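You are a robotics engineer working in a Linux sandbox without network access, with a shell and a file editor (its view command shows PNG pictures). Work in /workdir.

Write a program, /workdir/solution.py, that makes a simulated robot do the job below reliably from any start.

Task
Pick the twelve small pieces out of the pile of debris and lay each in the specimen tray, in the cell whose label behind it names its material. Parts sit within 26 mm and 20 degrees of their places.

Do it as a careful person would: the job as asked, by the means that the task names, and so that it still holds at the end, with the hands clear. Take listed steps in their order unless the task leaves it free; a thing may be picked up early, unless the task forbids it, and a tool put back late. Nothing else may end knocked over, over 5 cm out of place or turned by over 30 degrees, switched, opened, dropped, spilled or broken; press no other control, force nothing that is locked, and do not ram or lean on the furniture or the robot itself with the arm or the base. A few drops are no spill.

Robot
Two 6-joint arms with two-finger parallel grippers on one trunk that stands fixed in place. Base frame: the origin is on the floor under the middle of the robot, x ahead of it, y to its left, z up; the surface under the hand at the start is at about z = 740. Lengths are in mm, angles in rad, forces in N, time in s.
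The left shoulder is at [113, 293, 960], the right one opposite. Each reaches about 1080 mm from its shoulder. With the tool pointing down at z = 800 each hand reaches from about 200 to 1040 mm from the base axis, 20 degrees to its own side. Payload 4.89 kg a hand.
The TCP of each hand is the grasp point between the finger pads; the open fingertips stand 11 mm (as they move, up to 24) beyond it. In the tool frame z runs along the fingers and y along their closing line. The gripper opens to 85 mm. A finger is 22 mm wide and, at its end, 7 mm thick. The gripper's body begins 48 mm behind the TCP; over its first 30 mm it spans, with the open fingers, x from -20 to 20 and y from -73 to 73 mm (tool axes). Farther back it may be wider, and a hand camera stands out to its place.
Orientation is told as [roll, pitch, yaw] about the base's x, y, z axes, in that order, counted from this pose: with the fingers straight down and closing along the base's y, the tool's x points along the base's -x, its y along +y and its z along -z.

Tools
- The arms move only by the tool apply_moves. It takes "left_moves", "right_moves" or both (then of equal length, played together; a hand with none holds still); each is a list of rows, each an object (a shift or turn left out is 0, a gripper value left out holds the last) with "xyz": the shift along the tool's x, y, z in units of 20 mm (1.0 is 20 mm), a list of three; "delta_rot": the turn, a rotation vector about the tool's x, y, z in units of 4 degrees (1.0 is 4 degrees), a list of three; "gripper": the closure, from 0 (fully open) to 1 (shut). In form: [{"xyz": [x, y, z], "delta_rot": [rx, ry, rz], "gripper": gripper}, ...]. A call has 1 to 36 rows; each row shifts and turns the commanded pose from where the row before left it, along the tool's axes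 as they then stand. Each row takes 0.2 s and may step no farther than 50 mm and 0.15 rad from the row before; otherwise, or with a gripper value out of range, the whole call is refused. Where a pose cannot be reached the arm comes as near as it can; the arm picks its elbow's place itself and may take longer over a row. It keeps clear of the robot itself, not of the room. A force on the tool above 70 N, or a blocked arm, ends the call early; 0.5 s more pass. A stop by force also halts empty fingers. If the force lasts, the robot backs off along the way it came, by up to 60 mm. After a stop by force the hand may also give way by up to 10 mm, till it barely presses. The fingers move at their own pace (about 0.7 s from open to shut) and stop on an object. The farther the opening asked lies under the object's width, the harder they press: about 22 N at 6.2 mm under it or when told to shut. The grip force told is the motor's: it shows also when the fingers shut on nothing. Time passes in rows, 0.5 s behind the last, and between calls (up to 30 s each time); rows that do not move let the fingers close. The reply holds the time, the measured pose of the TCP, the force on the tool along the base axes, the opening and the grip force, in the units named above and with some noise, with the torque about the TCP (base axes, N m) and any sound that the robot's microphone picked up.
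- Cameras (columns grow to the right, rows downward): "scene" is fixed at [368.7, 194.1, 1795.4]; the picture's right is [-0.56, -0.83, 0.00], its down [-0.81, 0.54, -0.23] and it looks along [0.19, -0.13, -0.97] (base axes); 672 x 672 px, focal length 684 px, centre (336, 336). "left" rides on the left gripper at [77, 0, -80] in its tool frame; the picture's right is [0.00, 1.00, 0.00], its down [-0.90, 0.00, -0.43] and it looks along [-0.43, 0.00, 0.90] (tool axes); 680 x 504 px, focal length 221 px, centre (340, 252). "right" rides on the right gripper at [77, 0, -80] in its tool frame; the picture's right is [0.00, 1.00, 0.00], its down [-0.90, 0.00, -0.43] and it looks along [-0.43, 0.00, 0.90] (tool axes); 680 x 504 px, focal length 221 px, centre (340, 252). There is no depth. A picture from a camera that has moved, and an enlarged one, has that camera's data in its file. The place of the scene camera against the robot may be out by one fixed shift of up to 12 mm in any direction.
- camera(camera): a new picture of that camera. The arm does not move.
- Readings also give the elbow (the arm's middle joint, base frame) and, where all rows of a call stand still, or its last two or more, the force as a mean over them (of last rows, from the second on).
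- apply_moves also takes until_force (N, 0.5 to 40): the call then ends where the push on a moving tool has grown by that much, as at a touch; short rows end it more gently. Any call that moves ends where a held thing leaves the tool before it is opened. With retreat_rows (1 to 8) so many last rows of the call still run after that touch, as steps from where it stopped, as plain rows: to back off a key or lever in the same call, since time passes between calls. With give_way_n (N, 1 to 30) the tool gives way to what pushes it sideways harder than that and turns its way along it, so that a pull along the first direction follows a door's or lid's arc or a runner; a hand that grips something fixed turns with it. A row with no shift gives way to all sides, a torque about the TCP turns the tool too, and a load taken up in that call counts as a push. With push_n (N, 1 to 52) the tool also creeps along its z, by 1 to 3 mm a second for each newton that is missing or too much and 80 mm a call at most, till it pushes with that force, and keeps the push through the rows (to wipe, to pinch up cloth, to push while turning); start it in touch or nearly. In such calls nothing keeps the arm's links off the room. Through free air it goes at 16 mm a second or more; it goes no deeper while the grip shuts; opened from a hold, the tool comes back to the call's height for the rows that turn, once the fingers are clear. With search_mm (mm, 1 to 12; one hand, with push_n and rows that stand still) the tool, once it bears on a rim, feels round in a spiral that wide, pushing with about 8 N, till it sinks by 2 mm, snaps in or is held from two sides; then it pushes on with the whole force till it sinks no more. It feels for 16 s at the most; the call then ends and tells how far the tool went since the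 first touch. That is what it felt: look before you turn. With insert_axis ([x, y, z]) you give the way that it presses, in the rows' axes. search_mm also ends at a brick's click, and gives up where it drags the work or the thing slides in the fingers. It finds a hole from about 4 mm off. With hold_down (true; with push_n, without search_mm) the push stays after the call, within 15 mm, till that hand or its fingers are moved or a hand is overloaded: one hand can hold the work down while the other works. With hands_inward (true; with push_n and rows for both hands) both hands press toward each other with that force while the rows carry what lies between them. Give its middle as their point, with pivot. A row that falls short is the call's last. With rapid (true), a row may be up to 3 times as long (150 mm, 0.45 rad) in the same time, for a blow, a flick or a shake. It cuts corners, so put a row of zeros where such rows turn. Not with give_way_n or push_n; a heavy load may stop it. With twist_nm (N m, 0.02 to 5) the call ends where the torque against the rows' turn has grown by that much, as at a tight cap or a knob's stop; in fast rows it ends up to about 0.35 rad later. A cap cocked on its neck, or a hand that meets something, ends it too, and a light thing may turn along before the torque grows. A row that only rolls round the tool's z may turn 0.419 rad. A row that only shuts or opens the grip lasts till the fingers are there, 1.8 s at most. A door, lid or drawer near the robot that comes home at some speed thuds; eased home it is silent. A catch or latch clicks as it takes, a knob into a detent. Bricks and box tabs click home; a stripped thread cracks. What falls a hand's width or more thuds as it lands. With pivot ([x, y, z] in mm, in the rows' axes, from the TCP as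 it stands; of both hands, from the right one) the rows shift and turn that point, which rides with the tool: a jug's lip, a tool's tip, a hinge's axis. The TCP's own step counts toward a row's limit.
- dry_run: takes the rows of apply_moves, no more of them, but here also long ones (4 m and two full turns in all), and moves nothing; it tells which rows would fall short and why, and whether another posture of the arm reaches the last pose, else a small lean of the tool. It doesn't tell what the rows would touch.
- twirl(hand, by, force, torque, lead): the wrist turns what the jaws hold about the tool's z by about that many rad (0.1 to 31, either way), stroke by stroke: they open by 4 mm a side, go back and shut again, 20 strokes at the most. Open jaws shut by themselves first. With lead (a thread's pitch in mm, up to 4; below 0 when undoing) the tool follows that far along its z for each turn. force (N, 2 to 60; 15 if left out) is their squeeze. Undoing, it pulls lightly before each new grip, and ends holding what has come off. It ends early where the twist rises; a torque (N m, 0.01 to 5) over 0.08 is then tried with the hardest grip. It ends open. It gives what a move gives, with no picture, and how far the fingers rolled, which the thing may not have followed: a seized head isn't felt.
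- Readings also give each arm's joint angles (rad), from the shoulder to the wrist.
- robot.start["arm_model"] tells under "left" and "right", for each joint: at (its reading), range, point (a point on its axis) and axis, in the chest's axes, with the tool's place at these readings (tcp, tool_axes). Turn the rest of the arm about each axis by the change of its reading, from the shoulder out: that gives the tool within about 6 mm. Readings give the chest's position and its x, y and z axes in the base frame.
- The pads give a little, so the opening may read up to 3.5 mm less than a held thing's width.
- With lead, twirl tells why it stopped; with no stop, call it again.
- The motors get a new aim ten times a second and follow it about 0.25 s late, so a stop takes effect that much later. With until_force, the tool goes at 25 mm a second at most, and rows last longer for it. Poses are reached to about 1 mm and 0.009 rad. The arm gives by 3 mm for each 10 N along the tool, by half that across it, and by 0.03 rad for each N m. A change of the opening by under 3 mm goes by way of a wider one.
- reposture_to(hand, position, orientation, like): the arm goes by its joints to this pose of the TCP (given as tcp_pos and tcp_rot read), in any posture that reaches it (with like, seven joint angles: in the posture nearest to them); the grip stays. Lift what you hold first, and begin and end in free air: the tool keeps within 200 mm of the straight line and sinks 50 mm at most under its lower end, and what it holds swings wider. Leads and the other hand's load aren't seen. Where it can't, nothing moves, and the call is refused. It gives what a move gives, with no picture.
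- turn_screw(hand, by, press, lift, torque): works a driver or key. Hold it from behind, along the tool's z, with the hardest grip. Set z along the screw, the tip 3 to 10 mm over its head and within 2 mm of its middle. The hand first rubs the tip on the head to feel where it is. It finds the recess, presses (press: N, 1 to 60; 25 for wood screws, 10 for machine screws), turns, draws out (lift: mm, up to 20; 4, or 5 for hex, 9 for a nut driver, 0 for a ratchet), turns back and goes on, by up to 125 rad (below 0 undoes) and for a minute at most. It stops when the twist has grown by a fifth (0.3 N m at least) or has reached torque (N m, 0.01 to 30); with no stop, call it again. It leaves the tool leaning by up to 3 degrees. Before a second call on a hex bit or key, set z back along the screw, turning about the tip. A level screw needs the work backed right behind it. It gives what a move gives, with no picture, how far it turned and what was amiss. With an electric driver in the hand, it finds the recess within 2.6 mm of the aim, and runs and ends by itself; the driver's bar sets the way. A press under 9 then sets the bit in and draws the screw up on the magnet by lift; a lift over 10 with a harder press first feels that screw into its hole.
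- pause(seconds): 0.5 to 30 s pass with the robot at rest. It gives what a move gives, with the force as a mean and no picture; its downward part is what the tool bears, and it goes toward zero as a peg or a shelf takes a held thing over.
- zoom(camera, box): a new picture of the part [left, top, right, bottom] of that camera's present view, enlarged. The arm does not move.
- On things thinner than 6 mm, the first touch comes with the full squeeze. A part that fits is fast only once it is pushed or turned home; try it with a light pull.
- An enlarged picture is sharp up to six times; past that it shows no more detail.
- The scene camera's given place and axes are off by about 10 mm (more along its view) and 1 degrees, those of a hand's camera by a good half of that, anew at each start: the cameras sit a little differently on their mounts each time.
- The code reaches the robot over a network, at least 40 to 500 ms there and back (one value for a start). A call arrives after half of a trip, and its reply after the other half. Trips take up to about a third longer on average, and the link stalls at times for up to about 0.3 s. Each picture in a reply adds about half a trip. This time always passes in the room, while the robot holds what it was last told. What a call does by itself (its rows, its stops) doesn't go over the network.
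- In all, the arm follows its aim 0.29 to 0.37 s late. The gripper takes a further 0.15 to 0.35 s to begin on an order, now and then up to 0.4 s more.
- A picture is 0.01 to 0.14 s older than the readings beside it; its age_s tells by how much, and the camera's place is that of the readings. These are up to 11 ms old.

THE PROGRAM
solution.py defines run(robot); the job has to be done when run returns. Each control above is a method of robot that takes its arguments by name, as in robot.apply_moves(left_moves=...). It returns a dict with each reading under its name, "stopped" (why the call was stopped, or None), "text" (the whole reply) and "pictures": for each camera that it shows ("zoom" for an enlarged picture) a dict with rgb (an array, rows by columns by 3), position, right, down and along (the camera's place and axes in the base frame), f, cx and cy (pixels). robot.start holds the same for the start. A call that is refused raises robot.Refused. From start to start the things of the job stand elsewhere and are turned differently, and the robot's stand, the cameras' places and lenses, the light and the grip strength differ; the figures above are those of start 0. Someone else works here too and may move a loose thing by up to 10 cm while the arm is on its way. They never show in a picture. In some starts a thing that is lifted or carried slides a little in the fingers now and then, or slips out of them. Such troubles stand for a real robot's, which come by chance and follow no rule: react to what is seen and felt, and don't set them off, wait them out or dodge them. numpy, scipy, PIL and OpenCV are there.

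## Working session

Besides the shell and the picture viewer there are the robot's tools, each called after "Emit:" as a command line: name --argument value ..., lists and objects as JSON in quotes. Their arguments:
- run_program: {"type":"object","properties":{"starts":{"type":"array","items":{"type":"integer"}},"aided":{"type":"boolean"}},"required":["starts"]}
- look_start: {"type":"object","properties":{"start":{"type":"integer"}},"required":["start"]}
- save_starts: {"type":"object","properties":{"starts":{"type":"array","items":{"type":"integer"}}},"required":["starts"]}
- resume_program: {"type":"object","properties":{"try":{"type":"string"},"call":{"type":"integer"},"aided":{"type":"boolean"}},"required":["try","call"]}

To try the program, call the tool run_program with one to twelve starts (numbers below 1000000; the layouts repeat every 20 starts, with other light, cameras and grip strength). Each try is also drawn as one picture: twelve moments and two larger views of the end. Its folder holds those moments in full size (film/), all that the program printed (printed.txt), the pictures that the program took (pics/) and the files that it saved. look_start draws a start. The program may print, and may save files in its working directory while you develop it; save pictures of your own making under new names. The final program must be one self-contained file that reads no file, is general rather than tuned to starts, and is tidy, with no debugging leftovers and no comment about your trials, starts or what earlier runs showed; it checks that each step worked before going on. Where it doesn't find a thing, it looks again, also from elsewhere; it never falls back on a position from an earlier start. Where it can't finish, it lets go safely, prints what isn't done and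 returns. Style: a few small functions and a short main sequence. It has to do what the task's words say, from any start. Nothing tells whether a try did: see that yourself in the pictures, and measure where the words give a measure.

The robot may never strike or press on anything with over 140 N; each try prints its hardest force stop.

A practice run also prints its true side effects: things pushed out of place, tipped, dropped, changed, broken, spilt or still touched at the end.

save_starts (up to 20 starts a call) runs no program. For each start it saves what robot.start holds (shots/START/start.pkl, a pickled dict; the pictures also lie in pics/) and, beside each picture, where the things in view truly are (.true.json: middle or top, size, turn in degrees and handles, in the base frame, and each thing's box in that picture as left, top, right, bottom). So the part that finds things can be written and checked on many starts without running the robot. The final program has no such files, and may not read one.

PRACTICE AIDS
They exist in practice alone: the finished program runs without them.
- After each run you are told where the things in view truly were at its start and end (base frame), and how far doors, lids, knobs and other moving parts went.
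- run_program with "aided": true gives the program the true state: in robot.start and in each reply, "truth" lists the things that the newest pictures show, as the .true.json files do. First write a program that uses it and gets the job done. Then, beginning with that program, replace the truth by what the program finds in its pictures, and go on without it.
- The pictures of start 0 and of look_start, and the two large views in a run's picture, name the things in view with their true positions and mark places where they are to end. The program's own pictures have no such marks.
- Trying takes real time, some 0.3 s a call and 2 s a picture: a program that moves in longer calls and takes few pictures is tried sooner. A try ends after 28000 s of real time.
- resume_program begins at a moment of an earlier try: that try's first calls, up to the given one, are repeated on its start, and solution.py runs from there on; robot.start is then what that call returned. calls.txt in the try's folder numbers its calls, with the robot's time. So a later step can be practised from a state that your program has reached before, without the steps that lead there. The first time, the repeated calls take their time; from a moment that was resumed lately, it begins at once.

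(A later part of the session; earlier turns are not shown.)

```bash
cd /workdir/dev; ls; cat build.py; wc -l p*.py
```

```text
a.png
b.png
bodies0.py
brief.sh
build.py
cal.py
cal2.py
col.pkl
col.py
collect.py
colours0.py
devtail.py
ds.py
ed.py
exp1.py
exp2.py
exp3.py
exp4.py
faults.py
final.py
fits0.pkl
fits1.pkl
geo.py
hull_ASPHALT.pkl
hull_BRICK.pkl
hull_CONCRETE.pkl
hull_FOAM.pkl
hull_PLASTER.pkl
lab.pkl
mkshapes.py
mot.py
mounts0.pkl
moved.py
o0.txt
o1.txt
odd.py
old
own.py
p1_base.py
p1b_corners.py
p1c_pieces.py
p2_cam.py
p2b_camera.py
p3_fit.py
p3b_loc.py
p3c_survey.py
p4_arm.py
p5_cal.py
p6_tray.py
p7_plan.py
p7b_hand.py
p8_job.py
prep.py
re016.pkl
re101.pkl
re_ASPHALT.pkl
re_BRICK.pkl
re_CHIPBOARD.pkl
re_CONCRETE.pkl
re_FOAM.pkl
re_PINE.pkl
re_PLASTER.pkl
re_TILE.pkl
refit.py
refit2.py
res.py
sc0.png
sc1.png
sc2.png
sc3.png
sc4.png
shape0.pkl
shapefit.py
show.py
spy.py
stats.py
sur0.pkl
sur1.pkl
t1.py
t_a.py
t_b.py
t_c.py
t_cellplan.py
t_false.py
t_fit.py
t_g.py
t_g2.py
t_g3.py
t_hand.py
t_lab.py
t_loc.py
t_odd.py
t_plan.py
t_re.py
t_re2.py
t_rel.py
t_sur.py
t_sur2.py
t_sur3.py
t_tray.py
t_v.py
tr.py
trayf.py
util.py
vis.py
x3.pkl
import sys
P='p1_base p1b_corners p1c_pieces p2_cam p2b_camera p3_fit p3b_loc p3c_survey p6_tray p4_arm p5_cal p7_plan p7b_hand p8_job'.split()
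s='\n\n\n'.join(open(p+'.py').read().strip('\n') for p in P)+'\n'
open('final.py','w').write(s)
if 'final' not in sys.argv: s+='\n\n'+open('spy.py').read()+open('devtail.py').read()
if 'faults' in sys.argv: s+=open('faults.py').read()
open('../solution.py','w').write(s); compile(s,'s','exec'); print(s.count('\n'),'lines')
  190 p1_base.py
   40 p1b_corners.py
   27 p1c_pieces.py
   43 p2_cam.py
   16 p2b_camera.py
   67 p3_fit.py
   43 p3b_loc.py
   36 p3c_survey.py
  150 p4_arm.py
   53 p5_cal.py
   76 p6_tray.py
   95 p7_plan.py
   45 p7b_hand.py
  252 p8_job.py
   12 prep.py
 1145 total
```

```bash
cd /workdir/dev; cat p8_job.py p7b_hand.py
```

```text
# ---------------------------------------------------------------- the job

AHEAD = pose([600, 0, TABLE + TRAY_HEIGHT])  # the middle of the area in which the tray is sought
STRETCHES = grid([55], [-480, -160, 160, 480], [14 - TRAY_HEIGHT])  # of the table, in the tray's frame
ROUND_ABOUT = 42 * level(CIRCLE[::4], 0)
CLOSE_VIEWS = [[((77, -60, 90), 0), ((45, 70, 90), 0)], [((70, -50, 80), 0.9), ((70, 50, 80), -0.9)]]
# A piece that waits for a later round has fewer look-alikes and more free spots about it, so the
# first rounds take only easy moves and clear sightings.
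Round = namedtuple("Round", "bearable likely late")
ROUNDS = [Round(7, 0.47, False), Round(12, 0.44, False), *4 * [Round(30, 0.41, True)]]


class Trouble(Exception):
    """Something that keeps the job from going on."""


class Job:
    """What is known of the table, and the steps that bring each piece to its cell."""

    def __init__(self, robot):
        self.arms, self.scene = [Arm(robot, side) for side in ("left", "right")], Camera(robot, "scene")
        self.round, self.working, self.tray, self.table = ROUNDS[0], None, None, TABLE
        self.cells, self.poses, self.spots, self.failed = {}, {}, [], []
        self.last_seen, self.done = {}, set()

    def clear(self, but=None):
        """Parks the arms, except one that is to work."""
        self.working = but
        for arm in self.arms:
            if arm is not but:
                arm.park()

    def arm_for(self, place):
        """The arm that reaches a place best, with the other one out of its way."""
        above = raised(tool_pose(place))
        arm = min(self.arms, key=lambda arm: arm.strain(above) + np.linalg.norm(arm.base - place) / 5000)
        self.clear(but=arm)
        return arm

    def find_tray(self):
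        """Locates the tray, over again until both hand cameras agree on it, and reads its labels."""
        self.clear()
        for _ in range(3):
            wide = self.scene.look(AHEAD[:3, 3], 700)
            rough = spot_tray(wide, AHEAD, 600, span(88, 2) * DEG)
            (left, right), pictures = zip(*(calibrate(arm, rough) for arm in self.arms))
            if distance(left, right) < 4 and angle_between(left, right) < DEG:
                break
        else:
            raise Trouble("the tray was not found")
        self.tray = pose((left + right)[:3, 3] / 2, left[:3, :3])
        self.table = self.tray[2, 3] - TRAY_HEIGHT
        self.scene.grey = table_grey([wide], rough)
        seen = fit_tray([self.scene.look(rough[:3, 3], 250)], [rough])
        self.scene.mount = np.linalg.inv(wide.frame) @ self.tray @ np.linalg.inv(seen) @ wide.frame
        self.cells = dict(zip(PIECES, linear_sum_assignment(-read_labels(pictures, self.tray))[1]))

    def tray_sightings(self):
        """Pictures with a guess of the tray's pose: as the cameras stand, then from a hand high above it."""
        middle = self.tray[:3, 3]
        yield self.scene.look(middle, 240), self.tray
        arm = self.working or self.arm_for(middle)
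        yield arm.camera.look(np.r_[arm.tool[:2, 3], middle[2]], 140, arm.tool), self.tray
        for half, offset, yaw in ((220, (50, 0, 180), 0), (330, (90, 0, 270), 0), (330, (50, 0, 270), 0.5)):
            picture = arm.view(middle, half, offset, yaw)
            yield picture, spot_tray(picture, self.tray, 400, span(44, 2) * DEG)

    def follow_tray(self):
        """Makes sure of the tray's pose by reading some of its labels again; gives how it has moved."""
        for picture, guess in self.tray_sightings():
            tray = fit_tray([picture], [guess], height_known=True)
            matches = read_labels([picture], tray)[range(len(PIECES)), list(self.cells.values())]
            if (matches > 0.68).sum() >= 3:
                change = tray @ np.linalg.inv(self.tray)
                self.poses.update({name: change @ frame for name, frame in self.poses.items() if self.in_tray(frame)})
                self.tray = tray
                return change
        raise Trouble("the tray was lost from sight")

    def in_tray(self, frame):
        return tray_heights(self.tray, frame[:3, 3]) > 0

    def from_above(self, places):
        self.clear()
        return [self.scene.look(place, 290) for place in places]

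    def from_the_hands(self, places):
        return [self.arm_for(place).view(place, 250, (0, 0, 300)) for place in places]

    def others(self, name):
        return [frame[:3, 3] for other, frame in self.poses.items() if other != name]

    def has_room(self, name, frame):
        """Whether a piece can lie so without being inside the tray's walls or another piece."""
        core = carry(frame, 0.7 * PIECES[name].corners)
        return ((core[:, 2] > self.table + tray_heights(self.tray, core) - 3).all()
                and all(np.linalg.norm(frame[:3, 3] - other) > 15 for other in self.others(name)))

    def inspect(self, name, place, expected=None):
        """Looks at a place from close by, twice if in doubt; notes the piece's pose if it is there."""
        arm, tumbled = self.arm_for(place), name in self.last_seen or self.round.late
        for views, enough in zip(CLOSE_VIEWS, (SURE, self.round.likely)):
            pictures = [arm.view(place, 65, *view) for view in views]
            share, frame = locate(PIECES[name], pictures, place, self.table, expected, tumbled)
            place = frame[:3, 3]
            if share < DOUBTFUL or not self.has_room(name, frame):
                break
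            if share > enough or expected is not None and distance(frame, expected) < 8:
                self.poses[name] = frame
                return True
        return False

    def find(self, name):
        """Looks for a piece where it should be, then round about, then all over the table."""
        if name in self.poses:
            expected = self.last_seen[name] = self.poses.pop(name)
            if self.inspect(name, expected[:3, 3], expected):
                return True
        if name in self.last_seen and any(self.inspect(name, self.last_seen[name][:3, 3] + shift) for shift in ROUND_ABOUT):
            return True
        stretches, ruled_out = carry(self.tray, STRETCHES), self.others(name)
        for survey, count in zip((self.from_above, self.from_the_hands) * 2, (3, 3, 5, 6)):
            for place in leads(PIECES[name], survey(stretches), stretches, ruled_out)[:count]:
                if self.inspect(name, place):
                    return True
                ruled_out.append(place)
        return False

    def home(self, name):
        return self.tray @ pose(CELLS[self.cells[name]] - PIECES[name].bottom(SAME) * Z)

    def is_home(self, name):
        frame, home = self.poses[name], self.home(name)
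        return (distance(frame, home) < 20 and abs(frame[2, 3] - home[2, 3]) < 5
                and PIECES[name].misturn(frame, home) < 12 * DEG)

    def free_spots(self, name):
        """The places on the table, now empty, where this or another piece has been seen lying flat."""
        frame = self.poses[name]
        if PIECES[name].bottom(frame) < self.table + 3 and abs(frame[2, :3]).max() > 0.99:
            self.spots.append(np.r_[frame[:2, 3], self.table])
        return [spot for spot in self.spots if not tray_heights(self.tray, spot + 40 * level(CIRCLE, 0)).any()
                and all(np.linalg.norm(spot - other) > 58 for other in self.others(name))]

    def choose_move(self, name):
        """A move within reach: to the cell or, if that is awkward, to a spot where the piece is gripped anew."""
        question = self.arms, self.tray, PIECES[name], self.poses[name], self.home(name)
        spots = self.free_spots(name)
        for _ in range(6):
            cost, move = plan(*question, [], self.failed)
            if cost > 4:
                cost, move = plan(*question, spots, self.failed)
            if cost > self.round.bearable:
                break
            self.clear(but=move.arm)
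            barred = out_of_reach(move)
            if barred is None:
                return move
            self.failed.append((move.arm, barred))
        return None

    def still_there(self, name, arm):
        frame = self.poses[name]
        picture = arm.camera.look(frame[:3, 3], 45, arm.tool)
        sight = Sight(picture, PIECES[name], frame[:3, 3], 40, 0.2)
        share, seen = settle([sight], frame, FINE, (0.5, 0.5, 1e3, 200, 200, 200))
        return share > 0.8 * DOUBTFUL and distance(seen, frame) < 5

    def fetch(self, name, move):
        """Picks a piece up, if it still lies as it was seen; tells whether the hand holds it."""
        arm = move.arm
        reached = arm.travel(drawn_off(move.start), opening=move.width + move.gap)
        if reached and not self.still_there(name, arm):
            return False
        if reached and pick(arm, move):
            return True
        self.failed += [(either, move.start) for either in self.arms]
        arm.release(move.width + move.gap)
        return False

    def deliver(self, name, move):
        """Lays the held piece down as planned or else back where it was; tells whether the way was free."""
        arm, start, lay = move.arm, move.arm.tool, self.poses.pop(name)
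        rest, end = move.rest, move.end @ pose(carry(np.linalg.inv(move.start), start[:3, 3]) * [1, 0, 1])
        opening = max(arm.opening, move.width - 1) + SLACK
        arrived = bring(arm, end)
        if arrived and self.in_tray(rest):
            rest, end = self.follow_tray() @ np.array([rest, end])
            arrived = arm.holding and bring(arm, end)
        barred = not (arrived and lower(arm, self.tray, end, opening)) and arm.holding
        if barred:
            self.failed.append((arm, end))
            rest = lay
            if bring(arm, start) or arm.holding:
                lower(arm, self.tray, start, opening)
        self.poses[name] = rest if arm.holding else pose(np.r_[arm.tool[:2, 3], self.table + 15], rest[:3, :3])
        arm.release(opening)
        return not barred

    def loosen(self, name):
        """Pushes a piece that offers no grip off the nearest wall of the cell that it lies in."""
        local = np.linalg.inv(self.tray) @ self.poses[name]
        cell = min(CELLS, key=lambda cell: np.linalg.norm(cell - local[:3, 3]))
        corners = carry(local, PIECES[name].corners)
        way = min((X, -X, Y, -Y), key=lambda way: ((corners - cell) @ way).min())
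        depths = (corners - cell) @ way
        edge = carry(self.tray, corners[depths < depths.min() + 4].mean(0) * [1, 1, 0] - 2 * way)
        shift = self.tray[:3, :3] @ way * max(2, -(depths.min() + depths.max()) / 2)
        nudge(self.arm_for(edge), edge, shift)
        self.poses[name] = pose(shift) @ self.poses[name]

    def sort(self, name):
        """Brings a piece to its cell and sees it lie there; tells whether it lay there already."""
        self.done.discard(name)
        for attempt in range(8):
            self.follow_tray()
            if not self.find(name):
                break
            if self.is_home(name):
                self.done.add(name)
                return attempt == 0
            if any(np.hypot(*(other - self.home(name)[:3, 3])[:2]) < 42 for other in self.others(name)):
                break  # a stray piece has to leave the cell first
            move = self.choose_move(name)
            if move is None and self.round.late and self.in_tray(self.poses[name]) and attempt < 3:
                self.loosen(name)
            elif move is None or self.fetch(name, move) and not self.deliver(name, move):
                break
        return False

    def finish(self):
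        """Lays down whatever is still held, takes the hands away and tells what is not done."""
        for arm in self.arms:
            if arm.holding:
                arm.feel(pose((self.table + 20 - arm.tool[2, 3]) * Z) @ arm.tool)
                arm.release(arm.opening + SLACK)
        self.clear()
        missing = [name for name in PIECES if name not in self.done]
        print("Not in their cells: " + ", ".join(missing) if missing else "All twelve pieces lie in their cells.")


def run(robot):
    job = Job(robot)
    try:
        job.find_tray()
        for job.round in ROUNDS:
            if all([job.sort(name) for name in PIECES]):
                break
    except (Trouble, robot.Refused) as reason:
        print("Stopped early:", reason)
    finally:
        job.finish()
# ---------------------------------------------------------------- picking and placing

HEAVY = 3.5  # more than any piece weighs


def pick(arm, move):
    """Closes the fingers on a piece, higher up if they land on something; tells whether they hold it alone."""
    if not arm.feel(drawn_off(move.start), move.start):
        arm.move(drawn_off(arm.tool, 1))
    aside, _, deeper = carry(np.linalg.inv(move.start), arm.tool[:3, 3])
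    if abs(aside) > 7 or move.spare + deeper < -1:
        return False
    arm.grip()
    return -11 < arm.opening - move.width < 4


def bring(arm, end):
    """Lifts the held piece and, if nothing hangs on to it, carries it to above a pose; tells whether it did."""
    low = arm.tool[2, 3] < TRAVEL - 10
    return (not low or arm.move(raised(arm.tool), step=15) and arm.load < HEAVY) and arm.travel(end, step=30)


def nudge(arm, edge, shift):
    """Sets the shut fingertips down behind a piece's edge, on the cell's wall at the lowest, and pushes."""
    tool = tool_pose(edge - 14 * unit(shift) + fingertip(0) * Z, np.arctan2(shift[1] * np.sign(shift[0]), abs(shift[0])))
    if arm.travel(tool, opening=0) and arm.feel(pose(6 * Z) @ tool):
        arm.move(pose(-2 * Z) @ tool, step=1.5, until_force=3)
        arm.move(pose(shift + 3 * unit(shift)) @ arm.tool, step=3, until_force=5)
    arm.move(raised(arm.tool), step=15)


def lower(arm, tray, end, opening):
    """Lowers the held piece till it rests, leaving the fingers room to open; tells whether it got down."""
    tools = np.array([pose(lift * Z) @ end for lift in range(-3, 9)])
    openings = np.full(len(tools), opening)
    lowest = tools[(clearances(tray, tools, openings, openings, 0)[0] > 0.5).argmax()]
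    for attempt, shift in enumerate((0, 6, -6, 12, -12, 0)):  # a piece that slid in the fingers may meet a wall
        aim = pose(shift * unit(np.cross(end[:3, 1], Z))) @ lowest
        if attempt:
            arm.move(pose(8 * Z) @ arm.tool, pose((arm.tool[2, 3] + 8 - aim[2, 3]) * Z) @ aim, step=8)
        if arm.feel(pose(7 * Z) @ aim):
            arm.move(aim, step=1.5, until_force=3)
        if not arm.holding or arm.tool[2, 3] - end[2, 3] < 11:
            break
    return arm.tool[2, 3] - end[2, 3] < 15
```

```bash
cd /workdir/dev; cat p1_base.py p1c_pieces.py p2_cam.py p2b_camera.py; head -c 1500 p1b_corners.py
```

```text
"""Sorts the twelve small pieces of debris into the labelled cells of the specimen tray.

The hand cameras are calibrated on the spot, the tray is located and its labels are read. Each
piece is found by matching its shape and colour to the pictures, picked up, laid in its cell the
way round that the sheet behind the tray shows, and looked at again. Units: mm, rad, N.
"""
from collections import namedtuple
from functools import cached_property, partial
from itertools import combinations, product

import cv2
import numpy as np
from scipy.optimize import least_squares, linear_sum_assignment
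from scipy.spatial import ConvexHull, cKDTree
from scipy.spatial.distance import cdist
from scipy.spatial.transform import Rotation

# ---------------------------------------------------------------- geometry

X, Y, Z = np.eye(3)
DEG = np.pi / 180
SAME = np.eye(4)
DOWN = np.diag([-1.0, 1.0, -1.0])  # the axes of a tool that points straight down


def unit(v):
    return v / np.maximum(np.linalg.norm(v, axis=-1, keepdims=True), 1e-9)


def pose(position=(0, 0, 0), axes=np.eye(3)):
    return np.vstack([np.column_stack([axes, position]), [0, 0, 0, 1]])


def turn(vector):
    """The pose that turns by a rotation vector."""
    return pose(axes=Rotation.from_rotvec(vector).as_matrix())


def carry(frame, points):
    return np.asarray(points, float) @ frame[:3, :3].T + frame[:3, 3]


def moved(frame, change):
    """The frame turned about its own origin and shifted, both along the base axes."""
    return pose(frame[:3, 3] + change[:3, 3], change[:3, :3] @ frame[:3, :3])


def angle_between(a, b):
    return np.arccos(np.clip(((a * b)[..., :3, :3].sum((-1, -2)) - 1) / 2, -1, 1))


def distance(a, b):
    return np.linalg.norm(a[:3, 3] - b[:3, 3])


def tilt(frame):
    return np.arccos(np.clip(frame[..., 2, 2], -1, 1))


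def grid(xs, ys, zs):
    return np.stack(np.meshgrid(xs, ys, zs, indexing="ij"), -1).reshape(-1, 3).astype(float)


def span(half, step):
    return np.arange(-(half // step), half // step + 1) * step


# ---------------------------------------------------------------- shapes

ANGLES = np.arange(24) * 15 * DEG
CIRCLE = np.c_[np.cos(ANGLES), np.sin(ANGLES)]
HEXAGON = CIRCLE / np.cos((ANGLES + 30 * DEG) % (60 * DEG) - 30 * DEG)[:, None]
YAWS = np.array([turn(angle * Z) for angle in ANGLES])
# A hold is a frame on a piece whose y is the line along which the fingers close.
ALONG_X, ALONG_Y, ALONG_Z = turn(90 * DEG * Z), SAME, turn(90 * DEG * X)


def level(outline, z):
    outline = np.reshape(outline, (-1, 2))
    return np.c_[outline, np.full(len(outline), z)]


def skin(rings):
    """The outward-facing triangles over a stack of rings."""
    return [triangle for lower, upper in zip(rings, rings[1:])
            for a, b, c, d in zip(lower, np.roll(lower, -1, 0), np.roll(upper, -1, 0), upper)
            for triangle in ((a, b, c), (a, c, d))]


def capped(*rings):
    return skin([rings[0] * 0 + rings[0].mean(0), *rings, rings[-1] * 0 + rings[-1].mean(0)])


def prism(outline, bottom, top):
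    return capped(level(outline, bottom), level(outline, top))


def bored(*profile):
    return skin([level(outline * radius, z) for outline, radius, z in profile + profile[:1]])


def lump(corners):
    corners = np.reshape(corners, (-1, 3))
    return [t if np.linalg.det(t) > 0 else t[::-1] for t in corners[ConvexHull(corners).simplices]]


def elbow(radius=11, bend=14, leg=15, offset=9):
    axis = [(-leg, -bend, 0), *((bend * np.sin(a), -bend * np.cos(a), a) for a in ANGLES[:7]),
            (bend, leg, np.pi / 2)]
    across, up = radius * CIRCLE[::2].T
    return capped(*(np.c_[x - across * np.sin(a), y + across * np.cos(a), up]
                    + (bend - offset) * (Y - X) for x, y, a in axis))


def nearness(colours, colour, spread):
    return np.exp(-0.5 * (((colours - np.float32(colour)) / np.float32(spread)) ** 2).sum(-1))


class Shape:
    """A solid of known form and colour, with sample points along its edges."""

    def __init__(self, faces, *tints, symmetries=(SAME,), holds=(ALONG_Y, ALONG_X, ALONG_Z), spacing=1.5):
        self.tints, self.symmetries, self.holds = tints, np.array(symmetries), holds
        faces = np.round(faces, 3) + 0.0
        normals = np.cross(faces[:, 1] - faces[:, 0], faces[:, 2] - faces[:, 0])
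        area = np.linalg.norm(normals, axis=1)
        self.faces, self.normals = faces[area > 0.01], unit(normals[area > 0.01])
        self.corners = np.unique(self.faces.reshape(-1, 3), axis=0)
        sides = {(tuple(face[k - 1]), tuple(face[k])): normal
                 for face, normal in zip(self.faces, self.normals) for k in range(3)}
        samples = []
        for (a, b), normal in sides.items():
            if a < b and normal @ sides.get((b, a), normal) < 0.9995:
                along = np.subtract(b, a)
                count = max(1, round(np.linalg.norm(along) / spacing))
                samples += [(a + along * (k + 0.5) / count, unit(along), normal, sides[b, a])
                            for k in range(count)]
        self.points, self.along, self.left, self.right = np.transpose(samples, (1, 0, 2))

    def edges(self, frame, eye):
        """Points of the outline and sharp creases seen from the eye, and their outward normals."""
        eye = (eye - frame[:3, 3]) @ frame[:3, :3]
        ray = eye - self.points
        left, right = (self.left * ray).sum(1) > 0, (self.right * ray).sum(1) > 0
        seen = np.flatnonzero((left != right) | (left & ((self.left * self.right).sum(1) < 0.8)))
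        front = self.faces - eye
        front = front[(front[:, 0] * self.normals).sum(1) < -0.01]
        share = np.linalg.inv(front.transpose(0, 2, 1)) @ -ray[seen].T
        hidden = (share.min(1) > 1e-6) & (share.sum(1) > 1 + 0.5 / np.linalg.norm(eye))
        seen = seen[~hidden.any(0)]
        out = unit(np.cross(self.along[seen], ray[seen]))
        out *= np.sign((out * (self.left + self.right)[seen]).sum(1) + 1e-9)[:, None]
        return carry(frame, self.points[seen]), out @ frame[:3, :3].T

    def yawed(self, leans):
        """The distinct poses that it takes when it is leant in these ways and turned about the vertical."""
        kept = []
        for frame in (yaw @ turn(lean) for lean in leans for yaw in YAWS):
            if not kept or self.misturn(np.array(kept), frame).min() > 6 * DEG:
                kept.append(frame)
        return np.array(kept)

    @cached_property
    def attitudes(self):
        """The ways in which it tends to lie: upright, propped up a little, or on another face."""
        return self.yawed([0 * Z, *(level(CIRCLE[::4], 0) * 20 * DEG), *(np.array([X, -X, Y, -Y, 2 * X]) * 90 * DEG)])

    @cached_property
    def odd_attitudes(self):
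        """Those in which it may come to rest after a fall, spread evenly over all there are."""
        k = np.arange(64) + 0.5
        return self.yawed(np.c_[np.cos(2.4 * k), np.sin(2.4 * k), 0 * k] * np.arccos(1 - k / 32)[:, None])

    def misturn(self, frames, other):
        """The angle between poses, not counting turns that leave it looking the same."""
        return angle_between(frames[..., None, :, :], other @ self.symmetries).min(-1)

    def bottom(self, frames):
        return (frames[..., 2, :3] @ self.corners.T).min(-1) + frames[..., 2, 3]

    def likeness(self, colours):
        return np.max([nearness(colours, *tint) for tint in self.tints], 0)

    def mask(self, frame, camera):
        mask = np.zeros(camera.rgb.shape[:2], np.uint8)
        for face in camera.project(carry(frame, self.faces)):
            cv2.fillConvexPoly(mask, np.int32(face.round()), 1)
        return mask > 0


OVER = turn(np.pi * X)
# A tint is a colour (redness, blueness, brightness, against the table's) and how far it varies.
GLARE = [(-0.1, 0.15, 0.85), (0.12, 0.12, 0.2)]
# The pieces, by the label that names their material, in the order of the sheet.
PIECES = {
    "BRICK": Shape(lump(CORNERS["BRICK"]), [(0.62, -0.22, -0.3), (0.11, 0.09, 0.6)]),
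    "CONCRETE": Shape(lump(CORNERS["CONCRETE"]), [(0, 0.025, 0.2), (0.035, 0.045, 0.35)]),
    "ASPHALT": Shape(lump(CORNERS["ASPHALT"]), [(-0.03, 0.09, -0.85), (0.08, 0.07, 0.45)]),
    "TILE": Shape(prism(CORNERS["TILE"], 0, 8.5) + prism(CORNERS["MORTAR"], -9, -0.1),
                  [(-0.38, 0.37, 0), (0.2, 0.12, 0.7)], GLARE),
    "PLASTER": Shape(lump(CORNERS["PLASTER"]), [(0, 0.05, 0.55), (0.06, 0.05, 0.4)]),
    "FOAM": Shape(lump(CORNERS["FOAM"]), [(0.26, 0.13, 0.35), (0.06, 0.05, 0.55)]),
    "PINE": Shape(prism(CORNERS["PINE"], -12, 12), [(0.125, -0.19, 0.2), (0.04, 0.06, 0.6)]),
    "CHIPBOARD": Shape(prism(CORNERS["CHIPBOARD"], -9.5, 8.7), [(0.13, -0.185, -0.2), (0.05, 0.06, 0.6)]),
    "PLASTIC": Shape(bored((CIRCLE, 20, -12), (CIRCLE, 20, 12), (CIRCLE, 16.8, 12), (CIRCLE, 16.8, -12)),
                     [(0.56, -0.34, -0.5), (0.17, 0.15, 0.7)], symmetries=[*YAWS, *YAWS @ OVER]),
    "COPPER": Shape(elbow(), [(0.47, -0.3, -0.25), (0.11, 0.12, 0.7)],
                    symmetries=[SAME, turn(np.pi * unit(X - Y))], holds=[pose([-16, -9, 0]), ALONG_Z]),
    "BRASS": Shape(bored((HEXAGON, 15, -14), (HEXAGON, 15, -3), (CIRCLE, 13, -3), (CIRCLE, 13, 14),
                         (CIRCLE, 9, 14), (CIRCLE, 9, -14)),
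                   [(0.2, -0.88, -0.5), (0.15, 0.32, 0.8)], symmetries=YAWS[::4]),
    "STEEL": Shape(bored((HEXAGON, 15, -9), (HEXAGON, 15, 9), (CIRCLE, 9, 9), (CIRCLE, 9, -9)),
                   [(0.09, 0.015, -0.25), (0.04, 0.06, 0.7)], symmetries=[*YAWS[::4], *YAWS[::4] @ OVER],
                   holds=[ALONG_X, ALONG_Y, ALONG_Z]),
}


# ---------------------------------------------------------------- pictures


class Picture:
    """An image with the pinhole camera that took it."""

    def __init__(self, rgb, frame, f, centre, grey=None):
        self.rgb, self.frame, self.f, self.centre, self.grey = rgb, frame, f, centre, grey
        self.eye = frame[:3, 3]

    @classmethod
    def from_reply(cls, data):
        axes = Rotation.from_matrix(np.array([data["right"], data["down"], data["along"]]).T)
        return cls(data["rgb"], pose(data["position"], axes.as_matrix()), data["f"],
                   np.array([data["cx"], data["cy"]]) - 0.5)

    def remounted(self, mount, grey=None):
        return Picture(self.rgb, self.frame @ mount, self.f, self.centre, grey)

    def project(self, points):
        local = (points - self.eye) @ self.frame[:3, :3]
        return local[..., :2] / local[..., 2:] * self.f + self.centre

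    def rays(self, pixels):
        flat = (pixels - self.centre) / self.f
        return unit(np.c_[flat, np.ones(len(flat))] @ self.frame[:3, :3].T)

    def redrawn(self, middle, half, mm, axes=DOWN):
        """The plane through a point, seen square on at mm a pixel; black where it is not shown."""
        size = int(2 * half / mm)
        local = (middle - self.eye) @ axes
        flat = Picture(None, pose(self.eye, axes), local[2] / mm, size / 2 - local[:2] / mm, self.grey)
        rim = np.float32([[0, 0], [size, 0], [size, size], [0, size]])
        warp = cv2.getPerspectiveTransform(np.float32(self.project(self.eye + flat.rays(rim))), rim)
        flat.rgb = cv2.warpPerspective(np.maximum(self.rgb, 1), warp, (size, size))
        return flat

    def colours(self, rgb):
        """Redness, blueness and brightness relative to the grey of the table."""
        log = np.log(rgb + np.float32(8)) - np.log(np.float32(self.grey) + 8)
        return log @ np.float32([[1, 0, 1 / 3], [-1, -1, 1 / 3], [0, 1, 1 / 3]])


class Camera:
    """One of the robot's cameras, with the correction of its place and the grey it sees the table in."""

    def __init__(self, robot, name, carrier=SAME):
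        first = Picture.from_reply(robot.start["pictures"][name])
        self.robot, self.name, self.f, self.centre = robot, name, first.f, first.centre
        self.lens, self.mount, self.grey = np.linalg.inv(carrier) @ first.frame, SAME, None

    def look(self, middle, half, carrier=SAME):
        """An enlarged picture of what lies within half mm of a point."""
        whole, size = Picture(None, carrier @ self.lens @ self.mount, self.f, self.centre), 2 * self.centre + 1
        reach = half * self.f / ((middle - whole.eye) @ whole.frame[:3, 2]) * size / size[1]
        reach = np.minimum(abs(reach), size / 2)
        centre = np.clip(whole.project(middle), reach, size - reach)
        reply = self.robot.zoom(camera=self.name, box=[int(v) for v in (*(centre - reach), *(centre + reach))])
        return Picture.from_reply(reply["pictures"]["zoom"]).remounted(self.mount, self.grey)
# Corners of the broken pieces about their middles: x, y, z of the lumps, x, y of the flat ones.
CORNERS = {
    "BRICK": [22.2, 7.6, -15, 16.7, 14.1, -15, -16.6, 14.6, -15, -22.6, 8.8, -15, -20.9, -11.5, -15, -15.5,
        -15.7, -15, 15.6, -14.2, -15, 22.5, -10.1, -15, 21.8, 10.4, -4.8, 15, 15.3, -5.3, -17.6, 15.4, -5.9,
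        -24.8, 9.5, -8.5, -22.6, -11.7, -5.1, -16.3, -16.2, -5.3, 17.3, -15.6, -6, 23.3, -10.6, -5.1, 21.6,
        10.1, 6.2, 14.8, 15.3, 5, -17, 14.9, 5.2, -21.6, 8.3, 5.9, -23.1, -12.3, 5.5, -16.5, -16.5, 6.6,
        17.7, -15.9, 5.7, 24.1, -10.9, 4.4, 14, 6, 14, 9.2, 9.4, 13.8, -10, 8.8, 13.9, -12.9, 4.9, 14.2,
        -13, -7.5, 14.4, -10.1, -9.9, 14.5, 11, -9.9, 14.4, 14.5, -6.3, 14.1],
    "CONCRETE": [21.4, 11.3, -15, 14.8, 15.7, -15, -15.4, 17.2, -15, -19.3, 9.2, -15, -20.8, -12.7, -15,
        -14.5, -14.1, -15, 16.5, -15.5, -15, 20, -9.7, -15, 22.9, 12.1, -6.2, 15.4, 17.4, -6.7, -17, 18.2,
        -6.2, -22.4, 10.9, -5.6, -23.2, -12.9, -7.2, -15.6, -16.7, -5.3, 17.4, -16.3, -5.4, 22.4, -9.9,
        -5.9, 22.7, 11.8, 7.2, 15.1, 16.9, 5.7, -16.3, 17.7, 6.5, -21, 10.4, 5.1, -21.7, -12.2, 7.8, -15.3,
        -16.7, 6.6, 17.3, -16.4, 7.8, 22.3, -10.2, 6.4, 14.9, 8.3, 13.6, 9.9, 11.2, 14, -9, 10.8, 14.5,
        -13.2, 7.1, 14.1, -13, -8.6, 14.2, -9.4, -9.1, 14.4, 10.8, -10.5, 14.2, 14.1, -6.1, 13.7],
    "ASPHALT": [18.7, 10.8, -13, 12.6, 15.1, -13, -14.5, 15.5, -13, -19.1, 8.6, -13, -18.4, -10.5, -13,
        -13.1, -14.5, -13, 15.6, -15.2, -13, 1
```

```bash
cd /workdir/dev; cat p3_fit.py p3b_loc.py p3c_survey.py p6_tray.py
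```

```text
# ---------------------------------------------------------------- matching shapes to pictures

HEADINGS = CIRCLE[::2].astype(np.float32)
COARSE = (2, 2, 1.5, 1.5, 1, 1, 0.7)  # how far off an edge may lie, step by step, in mm
FINE = (1.5, 1.5, 1.5, 1, 1, 1, 0.7, 0.7, 0.5, 0.5, 0.35, 0.35, 0.35)


class Sight:
    """The edges in a part of a picture, each weighted by how well its inner side fits a colour."""

    def __init__(self, picture, shape, middle, half, mm):
        self.shape, self.mm, self.view = shape, mm, picture.redrawn(middle, half, mm)
        rgb = cv2.GaussianBlur(np.float32(self.view.rgb), (0, 0), 1.1)
        self.likeness = shape.likeness(self.view.colours(rgb))
        slope = np.stack([cv2.Sobel(np.log(rgb + 20), -1, *d) for d in ((1, 0), (0, 1))]) / 8
        found = cv2.Canny(*np.int16(slope * 5000), 40, 90, L2gradient=True)
        found[4, 4] = 1  # keeps the list from being empty
        rows, columns = np.add(np.nonzero(found[4:-4, 4:-4]), 4)
        slope = slope[:, rows, columns]
        normals = unit(slope[:, np.arange(len(rows)), (slope ** 2).sum(0).argmax(1)].T)
        self.pixels, self.normals = np.tile(np.c_[columns, rows], (2, 1)), np.r_[normals, -normals]
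        inner = np.int32((self.pixels - 3 * self.normals).round())
        self.weights = 0.35 + 0.65 * np.sqrt(self.likeness[inner[:, 1], inner[:, 0]])

    def outline(self, frame):
        """The shape's edges at a pose: points and normals, in space and in the picture."""
        points, out = self.shape.edges(frame, self.view.eye)
        pixels = self.view.project(points)
        return points, out, pixels, unit(self.view.project(points + 0.1 * out) - pixels)

    def votes(self, frames, shifts):
        """A rough measure of fit for each of the poses at each of the shifts."""
        size, reach = len(self.likeness), np.ones((int(1.5 / self.mm) * 2 + 1,) * 2)
        maps = np.zeros((len(HEADINGS), size, size), np.float32)
        for layer, heading in zip(maps, HEADINGS):
            aligned = self.weights * np.maximum(self.normals @ heading, 0) ** 8
            np.maximum.at(layer, (self.pixels[:, 1], self.pixels[:, 0]), aligned)
            layer[:] = cv2.GaussianBlur(cv2.dilate(layer, reach), (0, 0), 0.8 / self.mm)
        middle = frames[0][:3, 3]
        steps = np.int32((self.view.project(middle + shifts) - self.view.project(middle)).round()) @ [1, size]
        votes = []
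        for frame in frames:
            _, _, pixels, normals = (a[::2] for a in self.outline(frame))
            index = np.int32(pixels.round()) @ [1, size] + (normals @ HEADINGS.T).argmax(1) * size ** 2
            votes.append(maps.take(index + steps[:, None], mode="clip").mean(1))
        return np.array(votes)

    @cached_property
    def tree(self):
        return cKDTree(np.c_[self.pixels * self.mm, 4 * self.normals])

    def pull(self, frame, slack):
        """How the nearest edges draw the shape: Jacobian, offsets (mm) and weights."""
        points, out, pixels, normals = self.outline(frame)
        gaps, nearest = self.tree.query(np.c_[pixels * self.mm, 4 * normals])
        offsets = ((self.pixels[nearest] - pixels) * normals).sum(1) * self.mm
        weights = self.weights[nearest] * np.exp(-0.5 * (offsets / slack) ** 2 - 0.5 * (gaps / (slack + 0.8)) ** 2)
        return np.c_[out, np.cross(points - frame[:3, 3], out)], offsets, weights


def settle(sights, frame, slacks, stiffness=(0.5, 0.5, 0.5, 200, 200, 200)):
    """Moves a pose onto the edges; gives the share of the outline that they bear out, and the pose."""
    for slack in slacks:
        rows, offsets, weights = map(np.concatenate, zip(*(s.pull(frame, slack) for s in sights)))
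        step = np.linalg.solve(rows.T * weights @ rows + np.diag(stiffness), rows.T * weights @ offsets)
        frame = moved(frame, pose(step[:3]) @ turn(step[3:]))
    return weights.mean(), frame
DOUBTFUL, SURE = 0.36, 0.5  # shares of a piece's edges that the pictures bear out


def distinct(shape, frames, count, mm, angle):
    kept = []
    for frame in frames:
        if len(kept) < count and all(distance(frame, other) > mm or shape.misturn(frame, other) > angle
                                     for other in kept):
            kept.append(frame)
    return kept


def rough_poses(sights, frames, table):
    """Those of the poses that fit best, each shifted to where it does."""
    shape, shifts = sights[0].shape, grid(span(24, 2), span(24, 2), np.arange(-8, 33, 4))
    votes = sum(sight.votes(frames, shifts) for sight in sights)
    votes[shape.bottom(frames)[:, None] + shifts[:, 2] < table - 4] = 0
    ranked = (pose(shifts[votes[k].argmax()]) @ frames[k] for k in np.argsort(-votes.max(1)))
    return distinct(shape, ranked, 16, 6, 18 * DEG)


def locate(shape, pictures, place, table, expected, tumbled):
    """The pose near a place at which the pictures best show the piece, with the share of edges found."""
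    def merit(fit):
        """A piece tends to lie upright or as it was laid, and it cannot lie below the table."""
        share, frame = fit
        return (share - 0.04 * (shape.misturn(YAWS, frame).min() > 45 * DEG)
                + 0.05 * (expected is not None and shape.misturn(frame, expected) < 45 * DEG)
                - 0.03 * max(0, table - 2.5 - shape.bottom(frame)))

    def best_among(attitudes):
        seeds = rough_poses(coarse, pose(middle) @ attitudes, table) + ([] if expected is None else [expected])
        fits = sorted((settle(coarse, seed, COARSE) for seed in seeds), key=merit, reverse=True)
        seeds = distinct(shape, [frame for _, frame in fits], 5, 2, 8 * DEG)
        fine = [Sight(picture, shape, seeds[0][:3, 3], 40, 0.2) for picture in pictures]
        best = max((settle(fine, seed, FINE) for seed in seeds), key=merit)
        seeds = [best[1] @ turn(v) for v in (*np.pi * np.eye(3), *level(CIRCLE[::6], 0) * 10 * DEG)]
        return max([best, *(settle(fine, seed, FINE) for seed in seeds)], key=merit)

    middle = np.r_[place[:2], table + 16]
    coarse = [Sight(picture, shape, middle, 62, 0.6) for picture in pictures]
    fit = best_among(shape.attitudes)
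    return max(fit, best_among(shape.odd_attitudes), key=merit) if tumbled and fit[0] < SURE else fit


def blobs(shape, picture, middle, half):
    """The places in a square where a picture has about a piece's outline and colour, with a rating."""
    sight = Sight(picture, shape, middle, half + 36, 0.9)
    steps = span(half, 2.5)
    shifts = grid(steps, steps, [0])
    votes = sight.votes(pose(middle) @ shape.attitudes[shape.attitudes[:, 2, 2] > 0.99], shifts).max(0)
    core, near, wide = (cv2.blur(sight.likeness, (size, size)) for size in (33, 59, 81))
    contrast = np.maximum(core - 0.8 * (2.13 * wide - 1.13 * near), 0)
    columns, rows = np.int32(sight.view.project(middle + shifts)).T
    contrast = contrast[rows, columns]
    ratings = (votes * np.sqrt(contrast + 0.1) + 0.3 * contrast).reshape(len(steps), -1)
    peaks = (ratings == cv2.dilate(ratings, np.ones((15, 15)))) & (ratings > 0.08)
    return [(rating, place, picture) for rating, place in zip(ratings[peaks], middle + shifts[peaks.ravel()])]


def resemblance(shape, picture, place):
    """How much what one picture shows at a place looks like the piece."""
    sight = Sight(picture, shape, place, 46, 0.6)
    frames, shifts = pose(place) @ shape.attitudes, grid(span(10, 2), span(10, 2), [0])
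    votes = sight.votes(frames, shifts)
    seeds = [pose(shifts[votes[k].argmax()]) @ frames[k] for k in np.argsort(-votes.max(1))[:4]]
    return max(settle([sight], seed, (1.5, 1, 1, 0.7, 0.7))[0] for seed in seeds)


def leads(shape, pictures, stretches, ruled_out):
    """Where wide pictures, one for each stretch of the table, may show the piece; the likeliest first."""
    found = [blob for picture, middle in zip(pictures, stretches) for corner in grid([-115, 115], [-80, 80], [0])
             for blob in blobs(shape, picture, middle + corner, 115)]
    taken, rated = list(ruled_out), []
    for rating, place, picture in sorted(found, key=lambda blob: -blob[0]):
        if len(rated) < 15 and all(np.hypot(*(place - other)[:2]) > 25 for other in taken):
            taken.append(place)
            rated.append((resemblance(shape, picture, place) + 0.35 * rating, place))
    return [place for _, place in sorted(rated, key=lambda lead: -lead[0])]
# ---------------------------------------------------------------- the tray

# The tray's frame lies in the middle of its top, with x toward the back.
TRAY_HEIGHT, CELL_DEPTH, TRAY_HALF, CELL_HALF = 24, 16, (84.5, 203.5), 30.5
CELLS = grid([33.5, -48.5], 67 * (2.5 - np.arange(6)), [-CELL_DEPTH])
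LABEL_PLACES = CELLS + [41, 0, CELL_DEPTH]
LABEL = np.array([[8.5, 31.5], [-8.5, 31.5], [-8.5, -31.5], [8.5, -31.5]])
LABELS = Shape([face for place in LABEL_PLACES for face in prism(LABEL + place[:2], 0.3, 0.5)],
               [(0, 0, 0.6), (0.15, 0.15, 0.5)], spacing=4)


def spot_tray(picture, around, half, yaws):
    """The tray's rough pose within half mm of a guess: where its white labels best match the picture."""
    def detail(image):
        image = cv2.resize(np.float32(image), None, fx=0.25, fy=0.25, interpolation=cv2.INTER_AREA)
        return image - cv2.GaussianBlur(image, (0, 0), 2.5)

    flat, stencil = picture.redrawn(around[:3, 3], half, 1), picture.redrawn(around[:3, 3], 230, 1)
    image = detail(np.log(cv2.dilate(flat.rgb[..., 2], np.ones((3, 3))) + 20.0))
    image /= np.sqrt(cv2.GaussianBlur(image ** 2, (0, 0), 5)) + 0.1
    matches = []
    for trial in (around @ turn(yaw * Z) for yaw in yaws):
        pattern = detail(LABELS.mask(trial, stencil))
        _, match, _, (column, row) = cv2.minMaxLoc(cv2.filter2D(image, -1, pattern / np.linalg.norm(pattern)))
        matches.append((match, pose([half - 4 * column - 2, 4 * row + 2 - half, 0]) @ trial))
    return max(matches, key=lambda match: match[0])[1]


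def fit_tray(pictures, guesses, height_known=False):
    """The level pose of the tray that fits the labels' edges best, starting from each of some guesses."""
    sights = [Sight(picture, LABELS, np.mean(guesses, 0)[:3, 3], 240, 0.5) for picture in pictures]
    stiffness = (1, 1, 1e12 if height_known else 1, 1e12, 1e12, 1e3)
    fits = [settle(sights, guess, np.geomspace(4, 0.6, 14), stiffness) for guess in guesses]
    return max(fits, key=lambda fit: fit[0])[1]


def table_grey(pictures, tray):
    """The table's colour as a camera sees it: that of the commonest hue in a band round the tray."""
    band = grid(span(140, 6), span(260, 6), [-TRAY_HEIGHT])
    band = carry(tray, band[(abs(band[:, :2]) > np.add(TRAY_HALF, 16)).any(1)])
    colours = np.vstack([cv2.remap(picture.rgb, np.float32([picture.project(band)]), None, cv2.INTER_NEAREST)[0]
                         for picture in pictures])
    colours = colours[colours.any(1)]
    hues = np.diff(np.log(colours + 8.0))
    return np.median(colours[max(cKDTree(hues).query_ball_point(hues[::10], 0.03), key=len)], 0)


def lettering(ink):
    """A word's ink, cut out and brought to one size, as a vector of unit length."""
    x, y, width, height = cv2.boundingRect(np.uint8(ink >= 0.3 * ink.max()))
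    ink = cv2.resize(np.float32(ink[y:y + height, x:x + width]), (96, 16), interpolation=cv2.INTER_AREA)
    ink = cv2.GaussianBlur(ink, (0, 0), 1.5, sigmaY=1)
    return unit((ink - ink.mean()).ravel())


def typeset(word):
    return cv2.putText(np.zeros((80, 500), np.uint8), word, (10, 60), cv2.FONT_HERSHEY_SIMPLEX, 2, 255, 7, cv2.LINE_AA)


def read_labels(pictures, tray):
    """How well the name of each material matches the word on each label."""
    axes, words = tray[:3, :3] @ np.c_[-Y, -X, -Z], []
    for place in carry(tray, LABEL_PLACES):
        label = np.mean([picture.redrawn(place, 30.5, 0.25, axes).rgb[94:-94] for picture in pictures], (0, 3))
        label = 1 + np.pad(label, [(0, 0), (50, 50)])
        words.append(lettering(1 - label / cv2.morphologyEx(label, cv2.MORPH_CLOSE, np.ones((1, 49)))))
    return np.array([lettering(typeset(name)) for name in PIECES]) @ np.transpose(words)


def tray_heights(tray, points):
    """How high the tray stands above the table at these points."""
    local = carry(np.linalg.inv(tray), points)[..., :2]
    pitch = (CELLS[0] - CELLS[7])[:2]
    in_cell = (abs((local - CELLS[0, :2] + pitch / 2) % pitch - pitch / 2) < CELL_HALF).all(-1)
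    return (abs(local) < np.add(TRAY_HALF, 1)).all(-1) * (
        TRAY_HEIGHT - CELL_DEPTH * (in_cell & (abs(local) < np.subtract(TRAY_HALF, 2)).all(-1)))
```

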